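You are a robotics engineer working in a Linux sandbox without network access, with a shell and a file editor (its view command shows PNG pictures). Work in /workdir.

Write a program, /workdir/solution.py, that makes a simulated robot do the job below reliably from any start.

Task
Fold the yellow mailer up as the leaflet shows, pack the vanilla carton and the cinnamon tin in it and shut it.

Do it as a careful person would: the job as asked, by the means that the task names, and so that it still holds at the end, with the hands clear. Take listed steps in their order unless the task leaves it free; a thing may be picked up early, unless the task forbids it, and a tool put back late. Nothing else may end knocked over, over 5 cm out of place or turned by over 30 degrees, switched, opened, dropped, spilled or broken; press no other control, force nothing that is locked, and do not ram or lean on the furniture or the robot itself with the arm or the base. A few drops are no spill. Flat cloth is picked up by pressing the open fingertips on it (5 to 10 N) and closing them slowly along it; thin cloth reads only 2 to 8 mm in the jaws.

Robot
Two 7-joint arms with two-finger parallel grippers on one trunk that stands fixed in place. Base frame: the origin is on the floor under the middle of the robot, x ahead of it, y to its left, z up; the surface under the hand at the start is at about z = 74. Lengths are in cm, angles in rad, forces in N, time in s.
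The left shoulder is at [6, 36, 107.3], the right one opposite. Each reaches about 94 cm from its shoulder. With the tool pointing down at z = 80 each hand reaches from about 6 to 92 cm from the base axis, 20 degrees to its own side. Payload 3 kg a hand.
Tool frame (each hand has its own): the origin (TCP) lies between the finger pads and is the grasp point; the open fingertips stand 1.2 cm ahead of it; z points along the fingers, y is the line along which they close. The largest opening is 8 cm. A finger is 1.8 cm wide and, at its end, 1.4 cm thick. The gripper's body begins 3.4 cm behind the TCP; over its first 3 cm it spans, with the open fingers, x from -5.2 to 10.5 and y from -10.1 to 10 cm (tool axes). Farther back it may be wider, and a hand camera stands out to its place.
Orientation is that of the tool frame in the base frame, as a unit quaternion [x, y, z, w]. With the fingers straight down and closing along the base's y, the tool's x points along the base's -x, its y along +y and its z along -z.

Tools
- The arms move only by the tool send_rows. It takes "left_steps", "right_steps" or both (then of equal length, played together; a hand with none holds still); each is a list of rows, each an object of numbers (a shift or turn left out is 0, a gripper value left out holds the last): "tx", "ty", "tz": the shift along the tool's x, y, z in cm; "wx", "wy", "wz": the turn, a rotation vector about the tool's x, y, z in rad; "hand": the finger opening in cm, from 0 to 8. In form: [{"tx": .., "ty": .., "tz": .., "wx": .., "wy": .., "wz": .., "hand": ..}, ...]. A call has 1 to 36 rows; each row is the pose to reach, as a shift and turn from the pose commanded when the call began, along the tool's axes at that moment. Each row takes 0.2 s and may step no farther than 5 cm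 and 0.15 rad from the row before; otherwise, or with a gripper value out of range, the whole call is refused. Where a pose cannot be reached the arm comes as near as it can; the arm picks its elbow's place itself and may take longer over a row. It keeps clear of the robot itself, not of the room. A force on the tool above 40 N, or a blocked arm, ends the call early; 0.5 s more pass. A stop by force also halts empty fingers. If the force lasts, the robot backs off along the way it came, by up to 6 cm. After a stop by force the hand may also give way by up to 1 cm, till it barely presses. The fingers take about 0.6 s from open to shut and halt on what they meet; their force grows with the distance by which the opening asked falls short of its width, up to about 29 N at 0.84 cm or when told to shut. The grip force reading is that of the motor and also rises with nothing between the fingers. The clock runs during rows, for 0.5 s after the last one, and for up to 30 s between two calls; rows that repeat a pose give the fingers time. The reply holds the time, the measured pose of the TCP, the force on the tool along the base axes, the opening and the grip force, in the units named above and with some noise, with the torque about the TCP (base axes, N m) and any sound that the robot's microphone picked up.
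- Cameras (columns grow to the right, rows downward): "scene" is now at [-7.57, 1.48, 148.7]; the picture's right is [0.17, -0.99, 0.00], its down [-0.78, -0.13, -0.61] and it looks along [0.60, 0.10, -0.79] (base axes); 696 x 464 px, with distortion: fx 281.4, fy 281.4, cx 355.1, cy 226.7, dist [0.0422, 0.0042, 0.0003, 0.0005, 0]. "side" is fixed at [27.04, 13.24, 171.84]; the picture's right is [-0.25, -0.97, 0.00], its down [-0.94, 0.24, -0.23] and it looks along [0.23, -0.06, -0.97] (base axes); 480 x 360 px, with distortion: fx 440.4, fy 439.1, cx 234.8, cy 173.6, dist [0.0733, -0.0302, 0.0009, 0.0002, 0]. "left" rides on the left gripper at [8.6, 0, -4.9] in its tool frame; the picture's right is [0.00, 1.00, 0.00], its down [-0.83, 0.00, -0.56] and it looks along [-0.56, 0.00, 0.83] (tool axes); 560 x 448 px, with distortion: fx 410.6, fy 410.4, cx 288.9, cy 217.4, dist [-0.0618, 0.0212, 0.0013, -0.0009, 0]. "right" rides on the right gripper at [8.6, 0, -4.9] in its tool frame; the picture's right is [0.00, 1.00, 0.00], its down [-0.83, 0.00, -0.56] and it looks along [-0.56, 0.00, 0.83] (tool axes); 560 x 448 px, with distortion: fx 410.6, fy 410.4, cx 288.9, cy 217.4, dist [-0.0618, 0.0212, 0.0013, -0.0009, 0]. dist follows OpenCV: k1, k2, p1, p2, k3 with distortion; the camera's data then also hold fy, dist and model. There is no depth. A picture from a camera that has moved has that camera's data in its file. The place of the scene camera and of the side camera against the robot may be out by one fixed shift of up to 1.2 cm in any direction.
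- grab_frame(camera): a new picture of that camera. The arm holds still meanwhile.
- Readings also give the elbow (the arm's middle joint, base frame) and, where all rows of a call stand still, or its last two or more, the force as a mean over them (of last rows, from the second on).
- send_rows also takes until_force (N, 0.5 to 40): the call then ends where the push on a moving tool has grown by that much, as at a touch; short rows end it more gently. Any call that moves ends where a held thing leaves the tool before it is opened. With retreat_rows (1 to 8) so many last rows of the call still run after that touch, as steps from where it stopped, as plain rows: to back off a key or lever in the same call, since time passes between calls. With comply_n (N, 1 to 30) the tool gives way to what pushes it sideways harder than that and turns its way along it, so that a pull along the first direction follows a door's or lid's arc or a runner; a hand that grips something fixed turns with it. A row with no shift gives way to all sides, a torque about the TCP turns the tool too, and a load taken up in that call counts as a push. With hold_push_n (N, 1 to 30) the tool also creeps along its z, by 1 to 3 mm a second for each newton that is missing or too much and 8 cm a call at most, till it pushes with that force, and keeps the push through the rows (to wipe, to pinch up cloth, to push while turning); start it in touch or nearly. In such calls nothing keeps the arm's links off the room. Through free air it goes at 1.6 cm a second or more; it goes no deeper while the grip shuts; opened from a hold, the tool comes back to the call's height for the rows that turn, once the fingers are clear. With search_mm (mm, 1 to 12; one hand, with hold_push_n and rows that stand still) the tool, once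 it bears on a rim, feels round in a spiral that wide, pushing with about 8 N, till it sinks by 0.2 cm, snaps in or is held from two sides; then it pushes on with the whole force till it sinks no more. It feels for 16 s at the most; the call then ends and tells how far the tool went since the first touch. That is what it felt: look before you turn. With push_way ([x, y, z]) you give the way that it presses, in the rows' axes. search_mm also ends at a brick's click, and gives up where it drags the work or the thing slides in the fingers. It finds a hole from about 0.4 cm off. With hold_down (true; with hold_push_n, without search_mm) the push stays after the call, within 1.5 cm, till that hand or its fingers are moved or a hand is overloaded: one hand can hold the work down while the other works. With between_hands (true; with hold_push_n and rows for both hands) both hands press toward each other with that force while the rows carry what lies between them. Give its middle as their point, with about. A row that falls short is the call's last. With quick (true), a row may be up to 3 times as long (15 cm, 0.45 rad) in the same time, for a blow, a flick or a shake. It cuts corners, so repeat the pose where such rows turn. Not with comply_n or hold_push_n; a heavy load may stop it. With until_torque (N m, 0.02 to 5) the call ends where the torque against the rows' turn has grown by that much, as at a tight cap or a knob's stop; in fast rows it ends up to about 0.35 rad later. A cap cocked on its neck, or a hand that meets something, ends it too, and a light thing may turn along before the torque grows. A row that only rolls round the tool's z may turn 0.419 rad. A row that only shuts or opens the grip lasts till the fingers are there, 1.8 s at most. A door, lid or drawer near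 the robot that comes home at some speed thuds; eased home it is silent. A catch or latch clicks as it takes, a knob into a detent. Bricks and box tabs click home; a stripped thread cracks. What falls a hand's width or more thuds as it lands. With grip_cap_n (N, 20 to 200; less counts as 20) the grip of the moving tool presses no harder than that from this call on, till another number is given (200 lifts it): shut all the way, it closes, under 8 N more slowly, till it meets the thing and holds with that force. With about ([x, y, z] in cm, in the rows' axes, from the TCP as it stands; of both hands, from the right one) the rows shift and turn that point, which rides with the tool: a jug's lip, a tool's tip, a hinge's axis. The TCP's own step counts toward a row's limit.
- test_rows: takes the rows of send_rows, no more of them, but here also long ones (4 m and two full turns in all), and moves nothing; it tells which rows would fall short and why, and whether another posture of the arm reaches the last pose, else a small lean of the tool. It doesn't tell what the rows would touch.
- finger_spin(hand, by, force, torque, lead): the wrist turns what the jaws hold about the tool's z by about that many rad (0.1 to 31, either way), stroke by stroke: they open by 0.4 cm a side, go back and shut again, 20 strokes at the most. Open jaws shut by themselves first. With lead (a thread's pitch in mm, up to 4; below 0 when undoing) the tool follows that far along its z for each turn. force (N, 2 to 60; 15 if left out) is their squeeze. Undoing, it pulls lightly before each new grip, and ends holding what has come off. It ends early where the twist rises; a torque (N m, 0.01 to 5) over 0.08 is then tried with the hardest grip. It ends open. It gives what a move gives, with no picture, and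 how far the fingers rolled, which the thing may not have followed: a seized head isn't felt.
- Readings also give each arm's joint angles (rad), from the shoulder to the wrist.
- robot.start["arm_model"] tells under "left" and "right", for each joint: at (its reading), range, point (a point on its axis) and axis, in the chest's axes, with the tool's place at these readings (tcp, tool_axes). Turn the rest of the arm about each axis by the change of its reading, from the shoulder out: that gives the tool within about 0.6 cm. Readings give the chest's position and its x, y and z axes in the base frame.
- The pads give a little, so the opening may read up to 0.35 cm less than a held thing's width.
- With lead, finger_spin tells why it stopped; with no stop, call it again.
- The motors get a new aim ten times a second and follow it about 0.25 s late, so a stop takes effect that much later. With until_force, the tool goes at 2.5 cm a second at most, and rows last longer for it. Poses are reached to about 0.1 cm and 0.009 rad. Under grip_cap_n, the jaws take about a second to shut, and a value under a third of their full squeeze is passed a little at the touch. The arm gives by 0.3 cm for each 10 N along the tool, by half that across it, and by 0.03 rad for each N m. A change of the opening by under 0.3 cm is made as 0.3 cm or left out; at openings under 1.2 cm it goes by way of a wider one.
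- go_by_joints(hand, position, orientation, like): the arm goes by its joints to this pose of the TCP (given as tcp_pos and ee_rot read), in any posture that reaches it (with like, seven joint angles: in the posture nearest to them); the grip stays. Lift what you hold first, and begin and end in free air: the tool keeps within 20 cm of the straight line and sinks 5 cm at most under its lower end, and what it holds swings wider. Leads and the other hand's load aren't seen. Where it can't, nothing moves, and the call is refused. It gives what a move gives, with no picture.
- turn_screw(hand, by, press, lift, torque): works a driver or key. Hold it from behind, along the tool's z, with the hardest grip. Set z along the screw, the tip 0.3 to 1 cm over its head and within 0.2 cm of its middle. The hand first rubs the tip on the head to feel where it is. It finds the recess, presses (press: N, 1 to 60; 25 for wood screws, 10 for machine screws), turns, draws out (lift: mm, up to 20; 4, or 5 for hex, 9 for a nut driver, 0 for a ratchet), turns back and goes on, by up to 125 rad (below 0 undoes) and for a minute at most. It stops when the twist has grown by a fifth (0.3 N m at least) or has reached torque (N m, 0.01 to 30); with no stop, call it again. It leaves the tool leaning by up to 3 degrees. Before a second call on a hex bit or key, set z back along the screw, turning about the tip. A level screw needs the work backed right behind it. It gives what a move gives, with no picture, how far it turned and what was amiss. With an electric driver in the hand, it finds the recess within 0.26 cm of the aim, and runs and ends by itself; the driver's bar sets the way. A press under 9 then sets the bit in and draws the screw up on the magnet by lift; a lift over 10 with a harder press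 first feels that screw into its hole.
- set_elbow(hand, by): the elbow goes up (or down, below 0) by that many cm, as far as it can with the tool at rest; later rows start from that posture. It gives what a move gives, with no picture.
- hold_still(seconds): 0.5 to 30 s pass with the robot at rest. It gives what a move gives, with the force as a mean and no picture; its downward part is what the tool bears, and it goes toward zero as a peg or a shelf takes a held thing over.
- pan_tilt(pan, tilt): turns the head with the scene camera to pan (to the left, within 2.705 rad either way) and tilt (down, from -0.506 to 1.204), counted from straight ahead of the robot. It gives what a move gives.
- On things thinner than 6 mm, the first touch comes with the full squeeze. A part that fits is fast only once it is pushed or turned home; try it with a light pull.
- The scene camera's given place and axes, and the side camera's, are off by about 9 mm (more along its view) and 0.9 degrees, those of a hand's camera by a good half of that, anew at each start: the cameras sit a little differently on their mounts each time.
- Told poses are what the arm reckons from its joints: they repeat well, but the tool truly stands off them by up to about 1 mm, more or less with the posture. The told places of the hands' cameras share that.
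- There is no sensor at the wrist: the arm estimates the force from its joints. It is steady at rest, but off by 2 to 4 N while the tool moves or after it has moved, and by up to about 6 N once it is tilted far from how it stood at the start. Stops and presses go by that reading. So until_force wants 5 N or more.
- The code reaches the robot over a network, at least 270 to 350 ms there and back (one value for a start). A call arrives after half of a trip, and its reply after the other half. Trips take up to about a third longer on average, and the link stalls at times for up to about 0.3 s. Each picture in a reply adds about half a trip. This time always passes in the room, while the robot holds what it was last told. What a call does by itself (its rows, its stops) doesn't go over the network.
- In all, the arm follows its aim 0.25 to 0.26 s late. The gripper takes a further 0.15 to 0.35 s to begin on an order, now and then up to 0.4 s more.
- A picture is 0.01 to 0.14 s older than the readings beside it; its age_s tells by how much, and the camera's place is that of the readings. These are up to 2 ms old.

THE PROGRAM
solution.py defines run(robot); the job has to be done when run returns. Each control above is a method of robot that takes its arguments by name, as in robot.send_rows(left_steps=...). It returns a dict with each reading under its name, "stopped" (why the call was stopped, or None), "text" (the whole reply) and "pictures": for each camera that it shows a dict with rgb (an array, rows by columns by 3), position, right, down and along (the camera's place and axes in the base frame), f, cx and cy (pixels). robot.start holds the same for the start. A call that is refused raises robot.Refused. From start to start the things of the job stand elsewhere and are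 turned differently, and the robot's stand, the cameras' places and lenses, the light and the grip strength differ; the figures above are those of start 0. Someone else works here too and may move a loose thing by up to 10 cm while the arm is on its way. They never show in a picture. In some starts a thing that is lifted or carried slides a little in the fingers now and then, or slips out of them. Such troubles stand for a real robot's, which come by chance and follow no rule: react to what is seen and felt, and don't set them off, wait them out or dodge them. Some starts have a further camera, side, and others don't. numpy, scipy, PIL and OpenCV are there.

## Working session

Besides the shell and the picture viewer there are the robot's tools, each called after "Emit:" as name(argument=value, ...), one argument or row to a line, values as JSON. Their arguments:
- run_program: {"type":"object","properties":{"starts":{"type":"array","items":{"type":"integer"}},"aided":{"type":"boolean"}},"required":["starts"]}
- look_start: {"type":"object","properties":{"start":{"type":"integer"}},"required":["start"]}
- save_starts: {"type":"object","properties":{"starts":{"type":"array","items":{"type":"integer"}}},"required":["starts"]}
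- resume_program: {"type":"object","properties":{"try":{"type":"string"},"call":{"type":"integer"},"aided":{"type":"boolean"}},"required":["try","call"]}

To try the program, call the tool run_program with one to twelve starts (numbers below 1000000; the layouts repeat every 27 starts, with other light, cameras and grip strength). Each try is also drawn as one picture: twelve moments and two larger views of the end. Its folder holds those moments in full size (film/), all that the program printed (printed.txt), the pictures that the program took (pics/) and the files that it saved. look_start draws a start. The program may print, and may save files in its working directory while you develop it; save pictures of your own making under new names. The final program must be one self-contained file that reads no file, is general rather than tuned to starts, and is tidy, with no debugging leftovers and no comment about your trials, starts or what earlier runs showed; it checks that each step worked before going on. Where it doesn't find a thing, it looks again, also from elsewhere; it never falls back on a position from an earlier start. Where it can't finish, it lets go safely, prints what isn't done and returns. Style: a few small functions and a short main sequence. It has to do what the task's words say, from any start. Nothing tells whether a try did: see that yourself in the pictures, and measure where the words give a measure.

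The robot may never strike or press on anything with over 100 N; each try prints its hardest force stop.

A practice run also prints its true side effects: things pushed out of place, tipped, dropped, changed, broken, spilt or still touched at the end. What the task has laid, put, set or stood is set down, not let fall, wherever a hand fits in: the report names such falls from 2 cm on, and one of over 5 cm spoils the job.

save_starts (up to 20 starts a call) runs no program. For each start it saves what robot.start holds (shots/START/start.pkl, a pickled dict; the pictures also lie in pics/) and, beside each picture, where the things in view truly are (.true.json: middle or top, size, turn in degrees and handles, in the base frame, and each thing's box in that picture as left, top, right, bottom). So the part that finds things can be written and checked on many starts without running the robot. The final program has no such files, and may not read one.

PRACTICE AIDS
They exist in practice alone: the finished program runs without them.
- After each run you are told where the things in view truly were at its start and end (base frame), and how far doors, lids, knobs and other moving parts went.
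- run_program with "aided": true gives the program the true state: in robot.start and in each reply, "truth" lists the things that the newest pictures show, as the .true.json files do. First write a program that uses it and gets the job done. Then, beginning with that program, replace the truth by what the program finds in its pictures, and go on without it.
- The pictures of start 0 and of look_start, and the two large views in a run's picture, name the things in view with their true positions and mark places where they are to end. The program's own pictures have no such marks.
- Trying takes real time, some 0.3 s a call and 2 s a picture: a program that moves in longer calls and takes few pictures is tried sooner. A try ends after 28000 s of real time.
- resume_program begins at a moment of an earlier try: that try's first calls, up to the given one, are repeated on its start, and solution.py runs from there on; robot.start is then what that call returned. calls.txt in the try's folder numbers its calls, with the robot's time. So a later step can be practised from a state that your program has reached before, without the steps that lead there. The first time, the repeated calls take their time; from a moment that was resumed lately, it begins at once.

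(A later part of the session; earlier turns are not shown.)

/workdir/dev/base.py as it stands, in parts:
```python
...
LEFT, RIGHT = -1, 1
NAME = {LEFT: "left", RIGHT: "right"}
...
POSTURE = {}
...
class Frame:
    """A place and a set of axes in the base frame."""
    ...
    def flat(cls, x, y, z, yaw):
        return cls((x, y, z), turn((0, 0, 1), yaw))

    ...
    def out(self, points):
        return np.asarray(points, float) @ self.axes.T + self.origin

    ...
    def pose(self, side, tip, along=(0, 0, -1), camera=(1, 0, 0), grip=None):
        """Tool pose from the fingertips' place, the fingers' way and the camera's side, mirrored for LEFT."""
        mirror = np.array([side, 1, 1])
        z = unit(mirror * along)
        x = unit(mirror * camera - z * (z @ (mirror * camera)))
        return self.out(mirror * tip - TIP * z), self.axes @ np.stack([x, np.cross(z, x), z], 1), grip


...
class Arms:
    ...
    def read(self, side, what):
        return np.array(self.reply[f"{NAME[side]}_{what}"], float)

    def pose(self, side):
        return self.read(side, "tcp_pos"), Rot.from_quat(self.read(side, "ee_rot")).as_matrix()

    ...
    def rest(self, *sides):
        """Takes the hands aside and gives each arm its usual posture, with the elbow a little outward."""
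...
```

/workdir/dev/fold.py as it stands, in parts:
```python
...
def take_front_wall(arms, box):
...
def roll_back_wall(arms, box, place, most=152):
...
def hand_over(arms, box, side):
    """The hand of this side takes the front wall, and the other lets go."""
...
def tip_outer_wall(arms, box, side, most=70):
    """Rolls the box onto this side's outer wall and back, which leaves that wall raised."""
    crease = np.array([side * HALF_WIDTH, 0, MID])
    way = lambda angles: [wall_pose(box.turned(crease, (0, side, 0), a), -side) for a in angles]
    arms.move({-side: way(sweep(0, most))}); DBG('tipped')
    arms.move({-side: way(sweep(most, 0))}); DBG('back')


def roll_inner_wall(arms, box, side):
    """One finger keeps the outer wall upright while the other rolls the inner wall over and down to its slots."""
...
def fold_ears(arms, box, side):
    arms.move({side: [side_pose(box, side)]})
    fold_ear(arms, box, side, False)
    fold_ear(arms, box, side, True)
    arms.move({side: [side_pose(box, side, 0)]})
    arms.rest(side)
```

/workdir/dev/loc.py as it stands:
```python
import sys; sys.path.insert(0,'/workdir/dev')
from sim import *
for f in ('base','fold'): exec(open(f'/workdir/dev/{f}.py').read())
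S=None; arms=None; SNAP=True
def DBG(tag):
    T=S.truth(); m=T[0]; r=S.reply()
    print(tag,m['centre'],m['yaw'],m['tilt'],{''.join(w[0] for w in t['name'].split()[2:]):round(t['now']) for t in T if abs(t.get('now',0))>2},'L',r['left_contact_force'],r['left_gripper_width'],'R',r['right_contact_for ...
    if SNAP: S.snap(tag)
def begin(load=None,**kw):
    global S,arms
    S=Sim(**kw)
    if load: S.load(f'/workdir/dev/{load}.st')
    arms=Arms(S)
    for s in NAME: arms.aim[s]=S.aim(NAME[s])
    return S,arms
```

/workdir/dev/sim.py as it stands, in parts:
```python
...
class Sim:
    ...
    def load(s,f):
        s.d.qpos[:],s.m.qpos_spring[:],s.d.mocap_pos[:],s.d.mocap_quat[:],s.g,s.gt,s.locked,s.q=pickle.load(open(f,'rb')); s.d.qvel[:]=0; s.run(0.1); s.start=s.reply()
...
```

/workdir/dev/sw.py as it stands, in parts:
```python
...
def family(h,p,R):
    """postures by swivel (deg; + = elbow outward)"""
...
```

```bash
cd /workdir; cat dev/sim.py; cat dev/t2.py; cat dev/t3.py; cat dev/viz.py
```

```text
"""My own rough model of the mailer and two floating hands, for designing motions."""
import numpy as np, mujoco, cv2, pickle, sys
from scipy.spatial import ConvexHull
from scipy.spatial.transform import Rotation as Rot
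sys.path.insert(0,'/workdir/dev'); import kin
T=0.14
def mir(P,sx,sy=1): return [(x*sx,y*sy) for x,y in P]
def rectp(x0,x1,y0,y1): return [(x0,y0),(x1,y0),(x1,y1),(x0,y1)]
EAR=[(8.5,5.72),(13.2,5.72),(13.5,6.0),(13.5,9.8),(11,11.1),(8.5,11.15)]
WING=[(7.7,11.5),(8.6,11.7),(10,12.5),(11.5,14),(12.4,15.3),(12.8,16.5),(12.8,19.3),(7.7,21.25)]
TUCK=[(-7.3,21.78),(7.3,21.78),(7.3,25),(6.7,26.4),(5.3,27),(-5.3,27),(-6.7,26.4),(-7.3,25)]
PAN={'floor':(None,None,None,rectp(-8.82,8.82,-5.39,5.39),0),
 'front wall':('floor',(0,-5.4),(-1,0,0),rectp(-8.48,8.48,-11.3,-5.41),17),
 'back wall':('floor',(0,5.4),(1,0,0),rectp(-8.48,8.48,5.41,11.3),17),
 'lid':('back wall',(0,11.31),(1,0,0),rectp(-7.68,7.68,11.32,21.76),15.4),
 'tuck flap':('lid',(0,21.77),(1,0,0),TUCK,14.6)}
for n,s in (('left',-1),('right',1)):
    ax=(0,-s,0)
    PAN[n+' front ear']=('front wall',(8.49*s,0),ax,mir(EAR,s,-1),5.4)
    PAN[n+' back ear']=('back wall',(8.49*s,0),ax,mir(EAR,s),5.4)
    PAN[n+' lid wing']=('lid',(7.69*s,0),ax,mir(WING,s),9.8)
    PAN[n+' outer wall']=('floor',(8.83*s,0),ax,mir(rectp(8.84,14.72,-5.55,5.55),s),11)
    PAN[n+' wall top']=(n+' outer wall',(14.734*s,0),ax,mir(rectp(14.74,15.4,-5.15,5.15),s),10.3)
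    PAN[n+' inner wall']=(n+' wall top',(15.413*s,0),ax,mir([(15.42,-5.1),(21.15,-4.9),(21.15,4.9),(15.42,5.1)],s),10.2)
def box(x0,x1,y0,y1,z0,z1): return [(x,y,z) for x in (x0,x1) for y in (y0,y1) for z in (z0,z1)]
def ring(r,z0,z1,cx=0): return [(cx+r*np.cos(a),r*np.sin(a),z) for a in np.arange(12)*np.pi/6 for z in (z0,z1)]
HAND={'body':box(-1.5,1.5,-9.3,9.3,-3.6,-3.7)+box(-2.8,2.8,-10.2,10.2,-6,-11),'bb':box(-5.2,-2.8,-1.8,1.8,-4.8,-8.8),
 'cam':[(x,y,z) for x,z in ((7.3,-6.2),(9.3,-4.7),(10.9,-7),(9,-8.5)) for y in (-1.8,1.8)],
 'arm':[(x,y,z) for x,z in ((3,-8.4),(3,-9.4),(8.3,-7.5),(8,-6.6)) for y in (-.6,.6)],'wrist':ring(4.5,-11.5,-24)}
FING={'pad':box(-.9,.9,0,1.4,-.6,1.2),'sl':box(-1,1,.05,1.4,-.6,-.61)+box(-1.05,1.05,1.2,2.65,-2.6,-3.7)}
def fmt(v): return ' '.join('%g'%x for x in np.ravel(v))
class Sim:
    class Refused(Exception): pass
    def __init__(s,x=44.9,y=-6.1,yaw=-90,edge=38.5,mu=0.55,K=0.0118,items=(),rev=45):
        s.rev=np.radians(rev); s.meshes={}
        def geom(n,V,extra):
            V=s.meshes[n]=np.array(V,float)/100
            if len(V)==8 and all(len(set(V[:,k].round(6)))==2 for k in range(3)): return f'<geom name="{n}" type="box" pos="{fmt(V.mean(0))}" size="{fmt(np.ptp(V,axis=0)/2)}" {extra}/>'
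            return f'<geom name="{n}" type="mesh" mesh="{n}" {extra}/>'
        def body(n):
            par,piv,ax,P,L=PAN[n]; V=[(a,b,z) for a,b in P for z in (-T,T)]
            j='<freejoint name="free"/>' if par is None else f'<joint name="{n}" pos="{piv[0]/100} {piv[1]/100} 0" axis="{fmt(ax)}" stiffness="{K*L}" damping="{K*L*0.02}" armature="2e-5" range="-30 178"/>'
            pos='' if par else f'pos="{x/100} {y/100} {(74+T)/100}" euler="0 0 {yaw}"'
            return f'<body name="{n}" {pos}>{j}'+geom(n,V,f'density="160" friction="{mu}"')+''.join(body(c) for c in PAN if PAN[c][0]==n)+'</body>'
        w=body('floor')+geom('table',box(edge,edge+60,-70,45,70,74),f'friction="{mu}"'); act=eq=''
        for n,(a,b,c),p,yw,m in items:
            w+=f'<body name="{n}" pos="{p[0]/100} {p[1]/100} {(74+c/2)/100}" euler="0 0 {yw}"><freejoint/>'+geom(n,box(-a/2,a/2,-b/2,b/2,-c/2,c/2),f'mass="{m}" friction="{mu}"')+'</body>'
        for h,hy in (('left',.35),('right',-.35)):
            w+=f'<body name="{h}m" mocap="true" pos="0.55 {hy} 1.05" quat="0 0 1 0"><site name="{h}m"/></body><body name="{h}" pos="0.55 {hy} 1.05" quat="0 0 1 0" gravcomp="1"><freejoint/><site name="{h}"/><inertial pos="0 0 0" mass="1" diaginertia=".01 .01 .01"/>'
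            w+=''.join(geom(h+':'+n,V,'friction=".5"') for n,V in HAND.items())
            for f,sg in (('p',1),('n',-1)):
                w+=f'<body name="{h}{f}" gravcomp="1"><joint name="{h}{f}" type="slide" axis="0 {sg} 0" range="-.002 .041" damping="60"/><inertial pos="0 0 0" mass=".1" diaginertia="1e-4 1e-4 1e-4"/>'
                w+=''.join(geom(h+':'+n+f,np.array(V)*[1,sg,1],f'friction="{1.0 if n=="pad" else .5}" condim="4"') for n,V in FING.items())+'</body>'
                act+=f'<position name="{h}{f}" joint="{h}{f}" kp="7000" forcerange="-29 29"/>'
            w+='</body>'; eq+=f'<joint joint1="{h}p" joint2="{h}n" solref=".003 1"/>'
            for i,(k,d) in enumerate(((6600,160),(6600,160),(3300,115),(33,1.1),(33,1.1),(33,1.1))):
                act+=f'<position name="{h}{i}" site="{h}" refsite="{h}m" gear="{fmt(np.eye(6)[i])}" kp="{k}" kv="{d}"/>'
        assets=''.join(f'<mesh name="{n}" vertex="{fmt(V)}" inertia="convex"/>' for n,V in s.meshes.items())
        ex=''.join(f'<exclude body1="floor" body2="{n} inner wall"/><exclude body1="{n} outer wall" body2="{n} inner wall"/>' for n in ('left','right'))
        s.m=mujoco.MjModel.from_xml_string(f'<mujoco><option timestep=".001" integrator="implicitfast" cone="elliptic" impratio="10" noslip_iterations="3"><flag multiccd="enable"/></option><default><geom solref=".003 1" solimp=".98 .995 .0005"/></default><asset>{assets}</asset><worldbody>{w}</worldbody><contact>{ex}</contact><equality>{eq}</equality><actuator>{act}</actuator></mujoco>')
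        s.d=mujoco.MjData(s.m); s.H=[n for n in PAN if n!='floor']; s.ix=np.array([s.m.joint(n).qposadr[0] for n in s.H])
        s.g={'left':8.,'right':8.}; s.gt=dict(s.g); s.items=[i[0] for i in items]; s.hits={}; s.frames=[]; s.locked=set(); s.q={h:None for h in s.g}; s.film=0; s.check=True; s.margin={}
        s.faces={}
        for n,V in s.meshes.items():
            hl=ConvexHull(V); F={}
            for e,sx in zip(hl.equations,hl.simplices): F.setdefault(tuple(e.round(4)),set()).update(sx)
            s.faces[n]=[]
            for e,ids in F.items():
                P=V[list(ids)]; nn=np.array(e[:3]); c=P.mean(0); u=P[0]-c; v=np.cross(nn,u)
                s.faces[n].append((P[np.argsort(np.arctan2((P-c)@v,(P-c)@u))],nn))
        for h in s.g:
            for f in 'pn': s.d.joint(h+f).qpos=0.04
        s.run(0.1); s.start=s.reply()
    def set(s,**kw):
        for k,v in kw.items():
            for i,n in enumerate(s.H):
                if ''.join(w[0] for w in n.split())==k: s.d.qpos[s.ix[i]]=s.m.qpos_spring[s.ix[i]]=np.radians(v)
        s.run(0.5); s.start=s.reply()
    def save(s,f): pickle.dump((s.d.qpos.copy(),s.m.qpos_spring.copy(),s.d.mocap_pos.copy(),s.d.mocap_quat.copy(),s.g,s.gt,s.locked,s.q),open(f,'wb'))
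    def load(s,f):
        s.d.qpos[:],s.m.qpos_spring[:],s.d.mocap_pos[:],s.d.mocap_quat[:],s.g,s.gt,s.locked,s.q=pickle.load(open(f,'rb')); s.d.qvel[:]=0; s.run(0.1); s.start=s.reply()
    def mid(s,h): return s.m.body(h+'m').mocapid[0]
    def aim(s,h): i=s.mid(h); return s.d.mocap_pos[i]*100,Rot.from_quat(np.roll(s.d.mocap_quat[i],-1)).as_matrix()
    def setaim(s,h,p,R): i=s.mid(h); s.d.mocap_pos[i]=p/100; s.d.mocap_quat[i]=np.roll(Rot.from_matrix(R).as_quat(),1)
    def force(s,h):
        F=np.zeros(3); f=np.zeros(6)
        for i in range(s.d.ncon):
            c=s.d.contact[i]; a,b=s.m.geom(c.geom1).name,s.m.geom(c.geom2).name
            if a.startswith(h+':')==b.startswith(h+':'): continue
            mujoco.mj_contactForce(s.m,s.d,i,f); F+=(c.frame.reshape(3,3).T@f[:3])*(1 if b.startswith(h+':') else -1)
            k=(a,b) if a.startswith(h+':') else (b,a); s.hits[k]=max(s.hits.get(k,0),f[0])
        return F
    physics=True
    def tick(s):
        if not s.physics: return
        for h in s.g:
            s.g[h]+=np.clip(s.gt[h]-s.g[h],-.13,.13)
            for f in 'pn': s.d.actuator(h+f).ctrl=s.g[h]/200 if s.g[h]>0.01 else -0.004
        q=s.d.qpos[s.ix]; r=s.m.qpos_spring[s.ix]
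        r=np.minimum(np.maximum(r,0.6*(q-0.175)),np.maximum(q+np.minimum(s.rev,0.175+np.abs(r)*0.667),0.6*(q+0.175)))
        for n in ('left','right'):
            i=[s.H.index(n+k) for k in (' outer wall',' wall top',' inner wall')]; a=np.cumsum(q[i])
            x=8.83+5.9*np.cos(a[0])+.68*np.cos(a[1])+5.8*np.cos(a[2]); z=5.9*np.sin(a[0])+.68*np.sin(a[1])+5.8*np.sin(a[2])
            if 7.95<x<9 and z<.6 and a[2]>4: s.locked.add(n)
            if n in s.locked: r[i]=np.pi/2; s.m.jnt_stiffness[[s.m.joint(s.H[k]).id for k in i]]=2
        s.m.qpos_spring[s.ix]=r
        mujoco.mj_step(s.m,s.d,10)
    def run(s,t):
        for _ in range(int(t*100)): s.tick()
    def reach(s,h,p,R,like=None):
        if not s.check: return
        if like is not None: s.q[h]=np.array(like)
        if s.q[h] is None: s.q[h]=np.array([0,-.1,0,2.2,0,1,0.])
        q,e,mg=kin.ik(h,p,R,s.q[h],it=30); s.q[h]=q; lo,hi=np.array(kin.MODEL[h]['range']).T
        if e>0.01: s.margin[h+' UNREACH']=p.round(1).tolist()
        s.margin[h]=min(s.margin.get(h,(9,)),(round(float(mg),2),int(np.minimum(q-lo,hi-q).argmin()+1)))
    def send_rows(s,left_steps=None,right_steps=None,until_force=None,**kw):
        W={h:r for h,r in (('left',left_steps),('right',right_steps)) if r}; st={h:s.aim(h) for h in W}; stop=None; F0={h:s.force(h) for h in W}
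        for i in range(len(next(iter(W.values())))):
            seg={}
            for h,rows in W.items():
                r=rows[i]; p0,R0=st[h]; a,A=s.aim(h)
                p=p0+R0@[r.get(k,0) for k in ('tx','ty','tz')]; R=R0@Rot.from_rotvec([r.get(k,0) for k in ('wx','wy','wz')]).as_matrix()
                seg[h]=(a,p-a,A,Rot.from_matrix(A.T@R).as_rotvec()); s.reach(h,p,R)
                assert np.linalg.norm(p-a)<5.01 and np.linalg.norm(seg[h][3])<0.42
                if 'hand' in r: s.gt[h]=r['hand']
            for k in range(1,21) if s.physics else (20,):
                for h,(a,dp,A,v) in seg.items(): s.setaim(h,a+dp*k/20,A@Rot.from_rotvec(v*k/20).as_matrix())
                s.tick()
                if k%5==0:
                    for h in s.g:
                        F=s.force(h)
                        if np.linalg.norm(F)>45 or (until_force and h in W and np.linalg.norm(F-F0[h])>until_force): stop='force %s %.0f row %d'%(h,np.linalg.norm(F),i)
                if stop: break
            if stop:
                for h in W: s.setaim(h,s.d.body(h).xpos*100,s.d.body(h).xmat.reshape(3,3))
                break
            if s.film and i%s.film==s.film-1: s.snap()
        s.run(0.5); return s.reply(stop)
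    def go_by_joints(s,hand,position,orientation,**kw):
        p=np.array(position); R=Rot.from_quat(orientation).as_matrix(); s.setaim(hand,p,R); s.reach(hand,p,R,kw.get('like'))
        a=s.m.jnt_qposadr[s.m.body(hand).jntadr[0]]; s.d.qpos[a:a+7]=np.r_[p/100,np.roll(orientation,1)]; s.run(0.2); return s.reply()
    def hold_still(s,seconds): s.run(min(1,seconds)); return s.reply()
    def grab_frame(s,camera): return dict(truth=s.truth(),pictures={camera:{}})
    def truth(s):
        b=s.d.body('floor'); R=b.xmat.reshape(3,3)
        t=[dict(name='yellow mailer',centre=(b.xpos*100).round(2).tolist(),yaw=round(float(np.degrees(np.arctan2(R[1,0],R[0,0]))),1),tilt=round(float(np.degrees(np.arccos(min(1,R[2,2]))))))]
        for n in s.items:
            b=s.d.body(n); R=b.xmat.reshape(3,3); t.append(dict(name=n,centre=(b.xpos*100).round(2).tolist(),yaw=round(float(np.degrees(np.arctan2(R[1,0],R[0,0]))),1)))
        return t+[dict(name='yellow mailer '+n,now=round(float(np.degrees(s.d.qpos[i])),1)) for n,i in zip(s.H,s.ix)]
    def reply(s,stop=None):
        r=dict(t=round(s.d.time,1),stopped=stop,text='stopped '+stop if stop else 't:',truth=s.truth())
        for h in s.g:
            b=s.d.body(h); r[h+'_tcp_pos']=(b.xpos*100).tolist(); r[h+'_ee_rot']=np.roll(b.xquat,-1).tolist()
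            if not s.physics: p,R=s.aim(h); r[h+'_tcp_pos']=p; r[h+'_ee_rot']=Rot.from_matrix(R).as_quat()
            r[h+'_contact_force']=s.force(h).round(1).tolist(); r[h+'_gripper_width']=round(float(s.d.joint(h+'p').qpos[0]+s.d.joint(h+'n').qpos[0])*100,2)
        return r
    def report(s):
        print('      hits',{a[0]+a[a.index(':'):]+'>'+(b if ':' in b else ''.join(w[0] for w in b.split())):round(float(v)) for (a,b),v in s.hits.items()},s.margin); s.hits={}; s.margin={}
    views=((30,25),)
    def render(s,az,el,size=(380,320),scale=7.5,at=(0,2,7)):
        b=s.d.body('floor'); R=b.xmat.reshape(3,3); yaw=np.arctan2(R[1,0],R[0,0]); Z=Rot.from_rotvec([0,0,yaw]).as_matrix()
        c=np.r_[b.xpos[:2]*100,74]+Z@at; az=np.radians(az); el=np.radians(el)
        to=Z@[np.sin(az)*np.cos(el),-np.cos(az)*np.cos(el),np.sin(el)]; rt=Z@[np.cos(az),np.sin(az),0]; up=np.cross(to,rt); C=np.stack([rt,-up,to])
        W,H=size; im=np.full((H,W,3),255,np.uint8); zb=np.full((H,W),-1e9); U,V=np.meshgrid(np.arange(W),np.arange(H))
        for n,F in s.faces.items():
            b=s.d.body(s.m.geom(n).bodyid[0]); R=C@b.xmat.reshape(3,3); o=C@(b.xpos*100-c)
            col=np.array((40,200,250) if n in PAN else (200,215,230) if n=='table' else (250,170,140) if n.startswith('left:') else (150,230,150) if n.startswith('right:') else (60,60,220))
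            for P,nn in F:
                nn=R@nn
                if nn[2]<0.01: continue
                Q=(P*100@R.T+o)*scale+[W/2,H/2,0]; mk=np.zeros((H,W),np.uint8); pts=np.round(Q[:,:2]*16).astype(np.int32)
                cv2.fillConvexPoly(mk,pts,1,shift=4); cv2.polylines(mk,[pts],True,2,shift=4); k=mk>0
                z=np.clip(Q[0,2]-(nn[0]*(U[k]-Q[0,0])+nn[1]*(V[k]-Q[0,1]))/nn[2],Q[:,2].min(),Q[:,2].max()); ok=z>zb[k]
                ii=(V[k][ok],U[k][ok]); zb[ii]=z[ok]; im[ii]=np.where((mk[ii]==2)[:,None],col*0.3,col*(0.6+0.4*abs(nn@[.3,-.6,.74])))
        return im
    def snap(s,tag=''):
        for v in s.views:
            im=s.render(*v); cv2.putText(im,'%s %.1f'%(tag,s.d.time),(3,14),0,0.45,(0,0,0),1); s.frames.append(im)
    def sheet(s,f='/workdir/v/s.png',cols=4):
        F=s.frames+[s.frames[0]*0+255]*(-len(s.frames)%cols); cv2.imwrite(f,np.vstack([np.hstack(F[i:i+cols]) for i in range(0,len(F),cols)])); s.frames=[]
exec(open('/workdir/dev/loc.py').read())
begin(); box=Frame.flat(44.9,-6.1,74,-90); S.views=((60,15),); place=Frame.flat(52,-6.1,74,-90)
SNAP=False
take_front_wall(arms,box); roll_back_wall(arms,box,place); S.save('/workdir/dev/a.st')
SNAP=True; S.views=((50,35,(380,320),8,(5,0,6)),)
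arms.swing(RIGHT,place.pose(RIGHT,(22,-8,14),(-1,0,-.35),(0,0,1),6))
fold_ear(arms,place,RIGHT,False); fold_ear(arms,place,RIGHT,True); S.save('/workdir/dev/b.st')
S.sheet()
exec(open('/workdir/dev/loc.py').read())
begin('b'); place=Frame.flat(52,-5.4,74,-90); S.views=((20,25,(380,320),8,(0,0,6)),)
p,R=arms.aim[LEFT]; place=Frame.flat(52,-6.1,74,-90); 
S.d.qpos[1]-=0.007; S.run(0.3)
SNAP=False
arms.move({RIGHT:[side_pose(place,RIGHT)]})
hand_over(arms,place,RIGHT)
arms.swing(LEFT,side_pose(place,LEFT))
fold_ear(arms,place,LEFT,False); fold_ear(arms,place,LEFT,True)
arms.move({LEFT:[side_pose(place,LEFT),side_pose(place.shifted((-12,0,15)),LEFT)]}); S.save('/workdir/dev/c.st')
SNAP=True;S.views=((-10,15,(380,320),8,(-5,0,8)),)
tip_outer_wall(arms,place,LEFT); roll_inner_wall(arms,place,LEFT)
S.save('/workdir/dev/d.st')
S.sheet()
import pickle,cv2,numpy as np,glob,json
def project(pic,P):
    P=np.asarray(P,float)-pic['position']
    x=P@pic['right']/(P@pic['along']); y=P@pic['down']/(P@pic['along'])
    k1,k2,p1,p2,k3=pic['dist']; r2=x*x+y*y; f=1+k1*r2+k2*r2**2+k3*r2**3
    xd=x*f+2*p1*x*y+p2*(r2+2*x*x); yd=y*f+p1*(r2+2*y*y)+2*p2*x*y
    return np.stack([pic['f']*xd+pic['cx'],pic['fy']*yd+pic['cy']],-1)
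def rect(pic,c,yaw,z,ext,res):
    u=np.arange(ext[0],ext[1],res); v=np.arange(ext[3],ext[2],-res); U,V=np.meshgrid(u,v)
    a=np.radians(yaw); P=np.stack([c[0]+U*np.cos(a)-V*np.sin(a),c[1]+U*np.sin(a)+V*np.cos(a),U*0+z],-1)
    m=project(pic,P).astype(np.float32)
    return cv2.remap(np.ascontiguousarray(pic['rgb'][:,:,::-1]),m[...,0],m[...,1],cv2.INTER_CUBIC)
def grid(im,ext,res):
    for u in range(int(np.ceil(ext[0])),int(ext[1])+1):
        x=int(round((u-ext[0])/res))
        for v in range(int(np.ceil(ext[2])),int(ext[3])+1):
            y=int(round((ext[3]-v)/res)); cv2.circle(im,(x,y),2 if u%5==0 and v%5==0 else 1,(255,0,0),-1)
        if u%2==0: cv2.putText(im,str(u),(x-6,12),0,0.4,(255,255,255),1)
    for v in range(int(np.ceil(ext[2])),int(ext[3])+1,2):
        y=int(round((ext[3]-v)/res)); cv2.putText(im,str(v),(0,y+4),0,0.4,(255,255,255),1)
    return im
def load(d,n): return pickle.load(open(f'{d}/{n}.pkl','rb'))
def rect3(pic,o,eu,ev,ext,res):
    u=np.arange(ext[0],ext[1],res); v=np.arange(ext[3],ext[2],-res); U,V=np.meshgrid(u,v)
    P=np.array(o)+U[...,None]*np.array(eu)+V[...,None]*np.array(ev)
    m=project(pic,P).astype(np.float32)
    return cv2.remap(np.ascontiguousarray(pic['rgb'][:,:,::-1]),m[...,0],m[...,1],cv2.INTER_CUBIC)
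def gam(im,g=0.6): return (255*(im/255.)**g).astype(np.uint8)
```

View /workdir/start0/pics/000_scene.png

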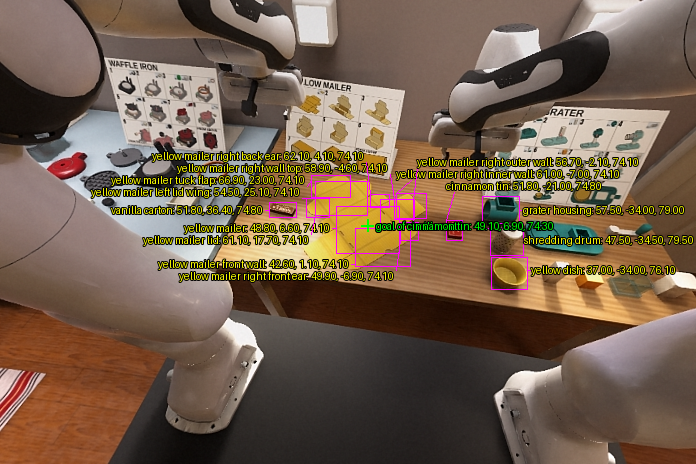

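```bash
cd /workdir; cat runs/014_start22/calls.txt | cut -c1-200 | head -30; ls runs v; python -c "
import pickle
s=pickle.load(open('shots/0/start.pkl','rb'))
print(s.keys())
print(s['arm_model']['left']['range'])
print(s['arm_model']['right']['range'])
"; cat shots/22/pics/*scene.true.json | head -c 3000; nproc
```

```text
1 3.4 s send_rows
2 4.9 s send_rows
3 6.2 s send_rows
4 9.0 s send_rows
5 10.1 s send_rows
6 11.5 s send_rows
7 13.4 s send_rows
8 13.8 s grab_frame
9 16.9 s send_rows
10 17.3 s grab_frame
11 20.8 s send_rows
12 21.1 s grab_frame
13 22.8 s send_rows
14 23.1 s grab_frame
15 24.4 s send_rows
16 24.7 s grab_frame
17 27.1 s send_rows
18 27.5 s grab_frame
19 30.4 s send_rows
20 32.0 s send_rows
21 32.4 s grab_frame
22 35.0 s send_rows
23 35.4 s grab_frame
24 38.9 s send_rows
25 41.7 s send_rows
26 42.1 s grab_frame
27 44.5 s send_rows
28 44.9 s grab_frame
29 65.9 s hold_still
30 66.4 s grab_frame
runs:
003_start0
004_start0
005_start22
006_start22
007_start22
008_start22
009_start22
010_start22
011_start22
012_start22
013_start22
014_start22
015_start22
016_start22
017_start22
018_start22
019_start22

v:
a.png
blank.png
hand.png
leaf.png
m_scene0.png
m_scene1.png
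m_side0.png
m_side1.png
rect.png
s.png
dict_keys(['stopped', 'text', 't', 'left_tcp_pos', 'left_ee_rot', 'left_contact_force', 'left_ft_torque', 'left_gripper_width', 'left_gripper_force', 'left_joint angles', 'left_elbow', 'right_tcp_pos', 'right_ee_rot', 'right_contact_force', 'right_ft_torque', 'right_gripper_width', 'right_gripper_force', 'right_joint angles', 'right_elbow', 'chest position', 'chest axes', 'head pan, tilt', 'pictures', 'arm_model'])
[[-2.86234, 2.86234], [-1.72788, 1.72788], [-2.86234, 2.86234], [0.10472, 3.03687], [-2.86234, 2.86234], [-0.57596, 3.12414], [-3.64774, 2.07694]]
[[-2.86234, 2.86234], [-1.72788, 1.72788], [-2.86234, 2.86234], [0.10472, 3.03687], [-2.86234, 2.86234], [-0.57596, 3.12414], [-3.64774, 2.07694]]
{"time_s": 0.0, "things": [{"name": "yellow mailer", "centre": [51.7, -6.1, 74.1], "size": [17.6, 10.8, 0.3], "yaw": -86.0, "tilt": 0, "foot_top_z": [74.0, 74.3], "box": [309, 228, 374, 264]}, {"name": "vanilla carton", "centre": [58.1, 21.1, 74.8], "size": [8.5, 3.0, 1.7], "yaw": 19.0, "tilt": 0, "foot_top_z": [74.0, 75.7], "box": [238, 219, 256, 245]}, {"name": "yellow mailer inside", "top": [52.1, -6.1, 74.3], "size": [13.2, 8.1], "yaw": -86.0}, {"name": "cinnamon tin", "centre": [72.9, -24.5, 74.8], "size": [6.2, 4.2, 1.7], "yaw": -99.0, "tilt": 0, "foot_top_z": [74.0, 75.7], "box": [382, 185, 400, 198]}, {"name": "yellow mailer left inner wall", "centre": [50.4, 12.2, 74.1], "handles": [[50.3, 14.3, 74.1]], "moves": "turns", "axis": [1.0, 0.07, 0.0], "pivot": [50.6, 9.3, 74.1], "now": 0.0, "shut_open": [90.0, 0.0], "box": [265, 237, 288, 267]}, {"name": "yellow mailer left wall top", "centre": [50.7, 9.0, 74.1], "moves": "turns", "axis": [1.0, 0.07, 0.0], "pivot": [50.7, 8.6, 74.1], "now": 0.0, "shut_open": [90.0, 0.0], "box": [286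, 236, 290, 266]}, {"name": "yellow mailer right inner wall", "centre": [52.9, -24.4, 74.1], "handles": [[53.0, -26.5, 74.1]], "moves": "turns", "axis": [-1.0, -0.07, 0.0], "pivot": [52.7, -21.5, 74.1], "now": 0.0, "shut_open": [90.0, 0.0], "box": [388, 225, 415, 253]}, {"name": "yellow mailer left back ear", "centre": [59.1, 5.3, 74.1], "handles": [[58.6, 7.1, 74.1]], "moves": "turns", "axis": [1.0, 0.07, 0.0], "pivot": [59.5, 3.0, 74.1], "now": 0.0, "shut_open": [90.0, 0.0], "box": [293, 220, 310, 235]}, {"name": "yellow mailer right wall top", "centre": [52.7, -21.1, 74.1], "moves": "turns", "axis": [-1.0, -0.07, 0.0], "pivot": [52.6, -20.8, 74.1], "now": 0.0, "shut_open": [90.0, 0.0], "box": [387, 227, 396, 253]}, {"name": "yellow mailer left outer wall", "centre": [50.9, 5.7, 74.1], "moves": "turns", "axis": [1.0, 0.07, 0.0], "pivot": [51.1, 2.7, 74.1], "now": -0.0, "shut_open": [90.0, 0.0], "box": [289, 233, 311, 266]}, {"name": "yellow mailer right back ear", "centre": [60.6, -16.4, 74.1], "handles": [[60.3, -18.2, 74.1]], "moves": "turns", "axis": [-1.0, -0.07, 0.0], "pivot": [60.6, -14.0, 74.1], "now": 0.0, "shut_open": [90.0, 0.0], "box": [362, 215, 381, 228]}, {"name": "yellow mailer right outer wall", "centre": [52.4, -17.9, 74.1], "moves": "turns", "axis": [-1.0, -0.07, 0.0], "pivot": [52.2, -14.9, 74.1], "now": -0.0, "shut_open": [90.0, 0.0], "box": [367, 226, 395, 257]}, {"name": "yellow mailer left lid wing", "centre": [67.6, 4.9, 74.1], "handles": [[68.5, 7.0, 74.1]], "moves": "turns", "axis": [1.0, 0.07, 0.0], "pivot": [67.5, 2.7, 74.1], "now": 0.0, "shut_open": [90.0, 0.0], "box": [294, 198, 311, 219]}, {"name": "yellow mailer right lid wing", "centre": [68.9, -14.8, 74.1], "handles": [[70.1, -16.8, 74.1]], "moves": "turns", "axis": [-1.0, -0.07, 0.0],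 "pivot": [68.5, -12.7, 74.1], "now": 0.0, "shut_open": [90.0, 0.0], "box": [355, 194, 372, 215]}, {"name": "yellow mailer left front ear", "centre2
```

```bash
cd /workdir; cat > dev/k1.py <<'E'
exec(open('/workdir/dev/loc.py').read())
import sw
def rest_pose(side, camera=(0, -1, 0)):
    return Frame.flat(0, 0, 0, -90).pose(side, REST, camera=camera)
def DBG(t): pass
for REST in ((42,56,99),(40,60,96)):
 fam={s:sw.family(NAME[s],*rest_pose(s)[:2]) for s in NAME}
 def flip(q):
    q=q.copy()
    if q[1]<0: q[0]-=np.pi*np.sign(q[0]); q[1]*=-1; q[2]-=np.pi*np.sign(q[2])
    return q
 for k in (15,30,45):
  POSTURE.update({s:flip(fam[s][k][2]).tolist() for s in NAME}); print(REST,k,[np.round(POSTURE[s],2).tolist() for s in NAME])
  for edge,y0,y1 in ((28.5,0,5),(43.5,0,2),(38.5,-10,-10),(43.5,-10,-10)):
    begin(); S.physics=False; box=Frame.flat(edge+6.4,y0,74,-90); pl=Frame.flat(53,y1,74,-90); out=[]
    def rep(): out.append(' '.join(f'{h[0]}{v[0]}/{v[1]}' if 'U' not in h else 'X' for h,v in sorted(S.margin.items()))); S.margin={}
    arms.rest(LEFT,RIGHT); S.margin={}
    take_front_wall(arms,box); rep(); roll_back_wall(arms,box,pl); rep(); fold_ears(arms,pl,RIGHT); hand_over(arms,pl,RIGHT); rep(); fold_ears(arms,pl,LEFT); tip_outer_wall(arms,pl,LEFT); roll_inner_wall(arms,pl,LEFT); rep()
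    hand_over(arms,pl,LEFT); tip_outer_wall(arms,pl,RIGHT); roll_inner_wall(arms,pl,RIGHT); rep()
    print('  ',edge,y0,' | '.join(out))
E
time python dev/k1.py
```

```text
(42, 56, 99) 15 [[-1.81, 0.3, 1.73, 2.3, -0.37, 0.92, 0.15], [-1.81, 0.31, 1.72, 2.3, -0.39, 0.93, 0.16]]
   28.5 0 l0.0/1 X r0.54/2 | l0.0/3 X r0.57/2 | l0.0/1 X r0.23/2 | l0.35/4 r0.57/2 | l0.35/4 r0.42/4
   43.5 0 l0.0/1 X r0.32/2 | l0.0/1 X r0.35/2 | l0.0/1 X r0.3/2 | l0.34/4 r0.69/2 | l0.37/4 r0.39/4
   38.5 -10 l0.0/3 X r0.45/2 | l0.0/3 X r0.48/2 | l0.0/3 X r0.33/4 | l0.14/2 r0.56/4 | l0.4/4 X r0.32/4
   43.5 -10 l0.0/3 X r0.38/2 | l0.0/3 X r0.41/2 | l0.0/3 X r0.33/4 | l0.14/2 r0.56/4 | l0.4/4 X r0.32/4
(42, 56, 99) 30 [[-1.72, 0.55, 1.68, 2.27, -0.65, 1.04, 0.35], [-1.72, 0.56, 1.68, 2.27, -0.66, 1.05, 0.36]]
   28.5 0 l0.0/1 X r0.42/2 | l0.0/3 X r0.45/2 | l0.0/1 X r0.17/2 | l0.32/2 r0.52/2 | l0.38/4 r0.45/4
   43.5 0 l0.3/4 r0.25/2 | l0.0/6 X r0.28/2 | l0.0/5 X r0.21/2 | l0.28/2 r0.63/2 | l0.4/4 r0.43/4
   38.5 -10 l0.0/3 X r0.35/2 | l0.0/3 X r0.38/2 | l0.0/3 X r0.36/2 | l0.1/2 r0.6/4 | l0.4/4 X r0.35/4
   43.5 -10 l0.0/1 X r0.29/2 | l0.0/1 X r0.32/2 | l0.0/1 X r0.36/2 | l0.1/2 r0.6/4 | l0.4/4 X r0.35/4
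(42, 56, 99) 45 [[-1.66, 0.83, 1.7, 2.24, -0.89, 1.21, 0.51], [-1.67, 0.78, 1.69, 2.25, -0.86, 1.18, 0.49]]
   28.5 0 l0.0/6 X r0.32/2 | l0.0/5 X r0.35/2 | l0.0/5 X r0.13/2 | l0.17/2 r0.48/2 | l0.4/4 r0.35/2
   43.5 0 l0.31/4 r0.19/2 | l0.23/5 r0.22/2 | l0.37/4 r0.15/2 | l0.15/2 r0.55/2 | l0.43/4 r0.33/2
   38.5 -10 l0.33/4 r0.26/2 | l0.31/2 r0.29/2 | l0.47/4 r0.23/2 | l0.08/2 r0.5/2 | l0.4/4 X r0.29/2
   43.5 -10 l0.41/4 r0.22/2 | l0.0/2 X r0.25/2 | l0.0/2 X r0.23/2 | l0.08/2 r0.5/2 | l0.4/4 X r0.29/2
(40, 60, 96) 15 [[-1.29, 0.32, 1.25, 2.2, -0.4, 0.88, 0.21], [-1.29, 0.32, 1.25, 2.2, -0.4, 0.88, 0.21]]
   28.5 0 l0.0/1 X r0.55/2 | l0.0/3 X r0.59/2 | l0.0/1 X r0.23/2 | l0.35/4 r0.58/2 | l0.34/4 r0.43/4
   43.5 0 l0.0/1 X r0.33/2 | l0.0/1 X r0.36/2 | l0.0/3 X r0.3/2 | l0.34/4 r0.7/4 | l0.36/4 r0.39/4
   38.5 -10 l0.0/3 X r0.46/2 | l0.0/3 X r0.5/2 | l0.0/3 X r0.32/4 | l0.13/2 r0.54/4 | l0.4/4 X r0.31/4
   43.5 -10 l0.0/1 X r0.39/2 | l0.0/1 X r0.42/2 | l0.0/1 X r0.32/4 | l0.13/2 r0.54/4 | l0.4/4 X r0.31/4
(40, 60, 96) 30 [[-1.42, 0.6, 1.44, 2.17, -0.71, 1.02, 0.42], [-1.42, 0.6, 1.44, 2.17, -0.71, 1.02, 0.42]]
   28.5 0 l0.0/1 X r0.42/2 | l0.0/3 X r0.44/2 | l0.0/1 X r0.16/2 | l0.3/2 r0.51/2 | l0.38/4 r0.48/2
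   43.5 0 l0.32/5 r0.25/2 | l0.0/6 X r0.28/2 | l0.0/5 X r0.2/2 | l0.26/2 r0.62/2 | l0.41/4 r0.44/4
   38.5 -10 l0.0/3 X r0.35/2 | l0.0/3 X r0.37/2 | l0.0/3 X r0.34/2 | l0.1/2 r0.6/4 | l0.4/4 X r0.35/4
   43.5 -10 l0.44/4 r0.29/2 | l0.0/2 X r0.32/2 | l0.0/2 X r0.34/2 | l0.1/2 r0.6/4 | l0.4/4 X r0.35/4
(40, 60, 96) 45 [[-1.44, 0.81, 1.52, 2.14, -0.91, 1.16, 0.54], [-1.44, 0.81, 1.52, 2.14, -0.91, 1.16, 0.54]]
   28.5 0 l0.0/6 X r0.32/2 | l0.0/5 X r0.34/2 | l0.0/5 X r0.1/2 | l0.17/2 r0.47/2 | l0.4/4 r0.31/2
   43.5 0 l0.33/5 r0.19/2 | l0.22/5 r0.22/2 | l0.37/4 r0.12/2 | l0.15/2 r0.52/2 | l0.43/4 r0.3/2
   38.5 -10 l0.38/4 r0.26/2 | l0.3/2 r0.29/2 | l0.51/4 r0.2/2 | l0.07/2 r0.49/2 | l0.4/4 X r0.27/2
   43.5 -10 l0.44/2 r0.22/2 | l0.0/2 X r0.25/2 | l0.0/2 X r0.2/2 | l0.07/2 r0.49/2 | l0.4/4 X r0.27/2
real	0m31.093s
user	0m30.830s
sys	0m0.153s
```

```bash
cd /workdir; python - <<'E'
import json,glob
for s in range(27):
    T={}
    for f in glob.glob(f'shots/{s}/pics/*.true.json'):
        for t in json.load(open(f))['things']: T[t['name']]=t
    g=lambda n:(T[n]['centre'][:2]+[T[n].get('yaw')]) if n in T else None
    o=[(n[:6],T[n]['centre'][:2]) for n in T if 'mailer' not in n and n not in('vanilla carton','cinnamon tin') and 'centre' in T[n]]
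    print(s,len(glob.glob(f'shots/{s}/pics/*.png')),g('yellow mailer'),g('vanilla carton'),g('cinnamon tin'),o[:4])
E
```

```text
0 4 [48.8, 6.6, -48.0] [51.8, 36.4, 83.0] [51.8, -21.0, 1.0] [('grater', [57.5, -34.0]), ('shredd', [47.5, -34.5]), ('yellow', [37.0, -34.0])]
1 4 [51.3, -7.3, -63.0] [53.3, 16.3, -77.0] [65.3, -36.1, -43.0] [('heat d', [65.5, 33.5]), ('shredd', [52.5, -59.5])]
2 4 [53.1, -8.4, 108.0] [62.0, 23.0, -94.0] [53.4, -35.5, 124.0] [('shredd', [52.5, -54.5]), ('grater', [62.5, -54.0])]
3 4 [57.2, -0.7, -170.0] [61.2, 23.0, -158.0] [56.0, -35.6, -91.0] [('heat d', [70.5, 38.5]), ('hinge ', [60.7, 41.5]), ('shredd', [57.5, -54.5]), ('drip t', [61.7, 51.0])]
4 4 [46.6, -12.7, -140.0] [41.4, 9.7, -146.0] [44.8, -48.4, 31.0] [('shredd', [52.5, -59.5])]
5 4 [59.1, 6.5, -97.0] [61.3, 35.0, 34.0] [63.1, -29.1, -57.0] [('shredd', [62.5, -39.5])]
6 4 [56.0, -10.7, 97.0] [51.0, 18.1, -111.0] [40.4, -31.4, 118.0] [('shredd', [52.5, -44.5]), ('grater', [62.5, -44.0]), ('yellow', [42.0, -44.0]), ('grater', [43.5, -56.0])]
7 4 [57.0, 0.5, -120.0] [76.5, 17.2, -74.0] [74.8, -32.4, -144.0] [('shredd', [57.5, -44.5]), ('yellow', [47.0, -44.0])]
8 4 [53.9, -17.3, -69.0] [64.0, 15.4, -6.0] [45.6, -46.7, -76.0] [('yellow', [47.0, -59.0]), ('shredd', [57.5, -59.5])]
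9 4 [61.1, 11.3, -173.0] [51.6, 28.9, -103.0] [61.3, -25.2, 1.0] [('heat d', [70.5, 48.5]), ('hinge ', [60.7, 51.5])]
10 4 [62.3, 0.5, -136.0] [56.1, 32.0, -135.0] [54.5, -24.8, -134.0] [('shredd', [62.5, -39.5]), ('yellow', [52.0, -39.0]), ('grater', [72.5, -39.0])]
11 4 [59.2, -2.3, 111.0] [58.9, 25.7, 122.0] [66.8, -27.9, 32.0] [('grater', [62.5, -49.0]), ('shredd', [52.5, -49.5])]
12 4 [58.1, -1.9, -82.0] [59.1, 27.4, -146.0] [58.7, -29.8, -165.0] [('shredd', [62.5, -49.5]), ('grater', [72.5, -49.0]), ('yellow', [52.0, -49.0])]
13 4 [60.3, 8.0, 134.0] [76.7, 20.5, -155.0] [68.2, -32.4, -90.0] []
14 4 [45.3, -0.6, -59.0] [63.4, 26.1, -138.0] [65.6, -22.0, 110.0] [('heat d', [65.5, 43.5]), ('hinge ', [55.7, 46.5])]
15 4 [57.5, -4.8, -16.0] [44.7, 21.7, -180.0] [63.3, -25.4, -137.0] [('grater', [62.5, -54.0]), ('shredd', [52.5, -54.5])]
16 4 [50.0, -2.5, 23.0] [64.5, 25.5, 53.0] [60.5, -23.5, -45.0] [('hinge ', [55.7, 46.5])]
17 4 [52.0, 3.0, -115.0] [67.7, 26.2, 8.0] [69.2, -25.2, -102.0] [('shredd', [57.5, -44.5]), ('grater', [67.5, -44.0]), ('yellow', [47.0, -44.0])]
18 4 [57.5, -2.0, -22.0] [55.1, 36.5, 16.0] [43.2, -21.1, 167.0] [('shredd', [52.5, -44.5]), ('heat d', [65.5, 48.5]), ('grater', [62.5, -44.0]), ('hinge ', [55.7, 51.5])]
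19 4 [62.2, -15.1, 50.0] [53.7, 27.9, -57.0] [57.1, -39.6, 59.0] [('shredd', [57.5, -49.5]), ('yellow', [47.0, -49.0])]
20 4 [44.5, -8.7, -81.0] [53.9, 17.1, 95.0] [58.1, -24.6, 17.0] [('heat d', [65.5, 38.5]), ('hinge ', [55.7, 41.5]), ('shredd', [52.5, -54.5]), ('grater', [62.5, -54.0])]
21 4 [55.2, -2.6, -46.0] [51.3, 21.6, -65.0] [57.6, -30.6, -93.0] [('grater', [62.5, -49.0]), ('shredd', [52.5, -49.5])]
22 4 [51.7, -6.1, -86.0] [58.1, 21.1, 19.0] [72.9, -24.5, -99.0] []
23 4 [52.9, -14.2, 46.0] [46.6, 26.7, 13.0] [39.6, -36.6, -138.0] [('shredd', [52.5, -49.5]), ('grater', [62.5, -49.0])]
24 4 [48.8, -13.5, -99.0] [72.5, 10.5, -114.0] [55.0, -39.2, -50.0] [('shredd', [52.5, -59.5]), ('yellow', [42.0, -59.0])]
25 4 [56.9, 5.0, -160.0] [51.6, 22.9, 15.0] [45.7, -19.2, -169.0] [('heat d', [70.5, 43.5])]
26 4 [59.1, -6.5, 16.0] [74.4, 18.3, 62.0] [45.6, -25.0, -71.0] [('shredd', [57.5, -49.5]), ('grater', [67.5, -49.0]), ('yellow', [47.0, -49.0]), ('hinge ', [60.7, 46.5])]
```

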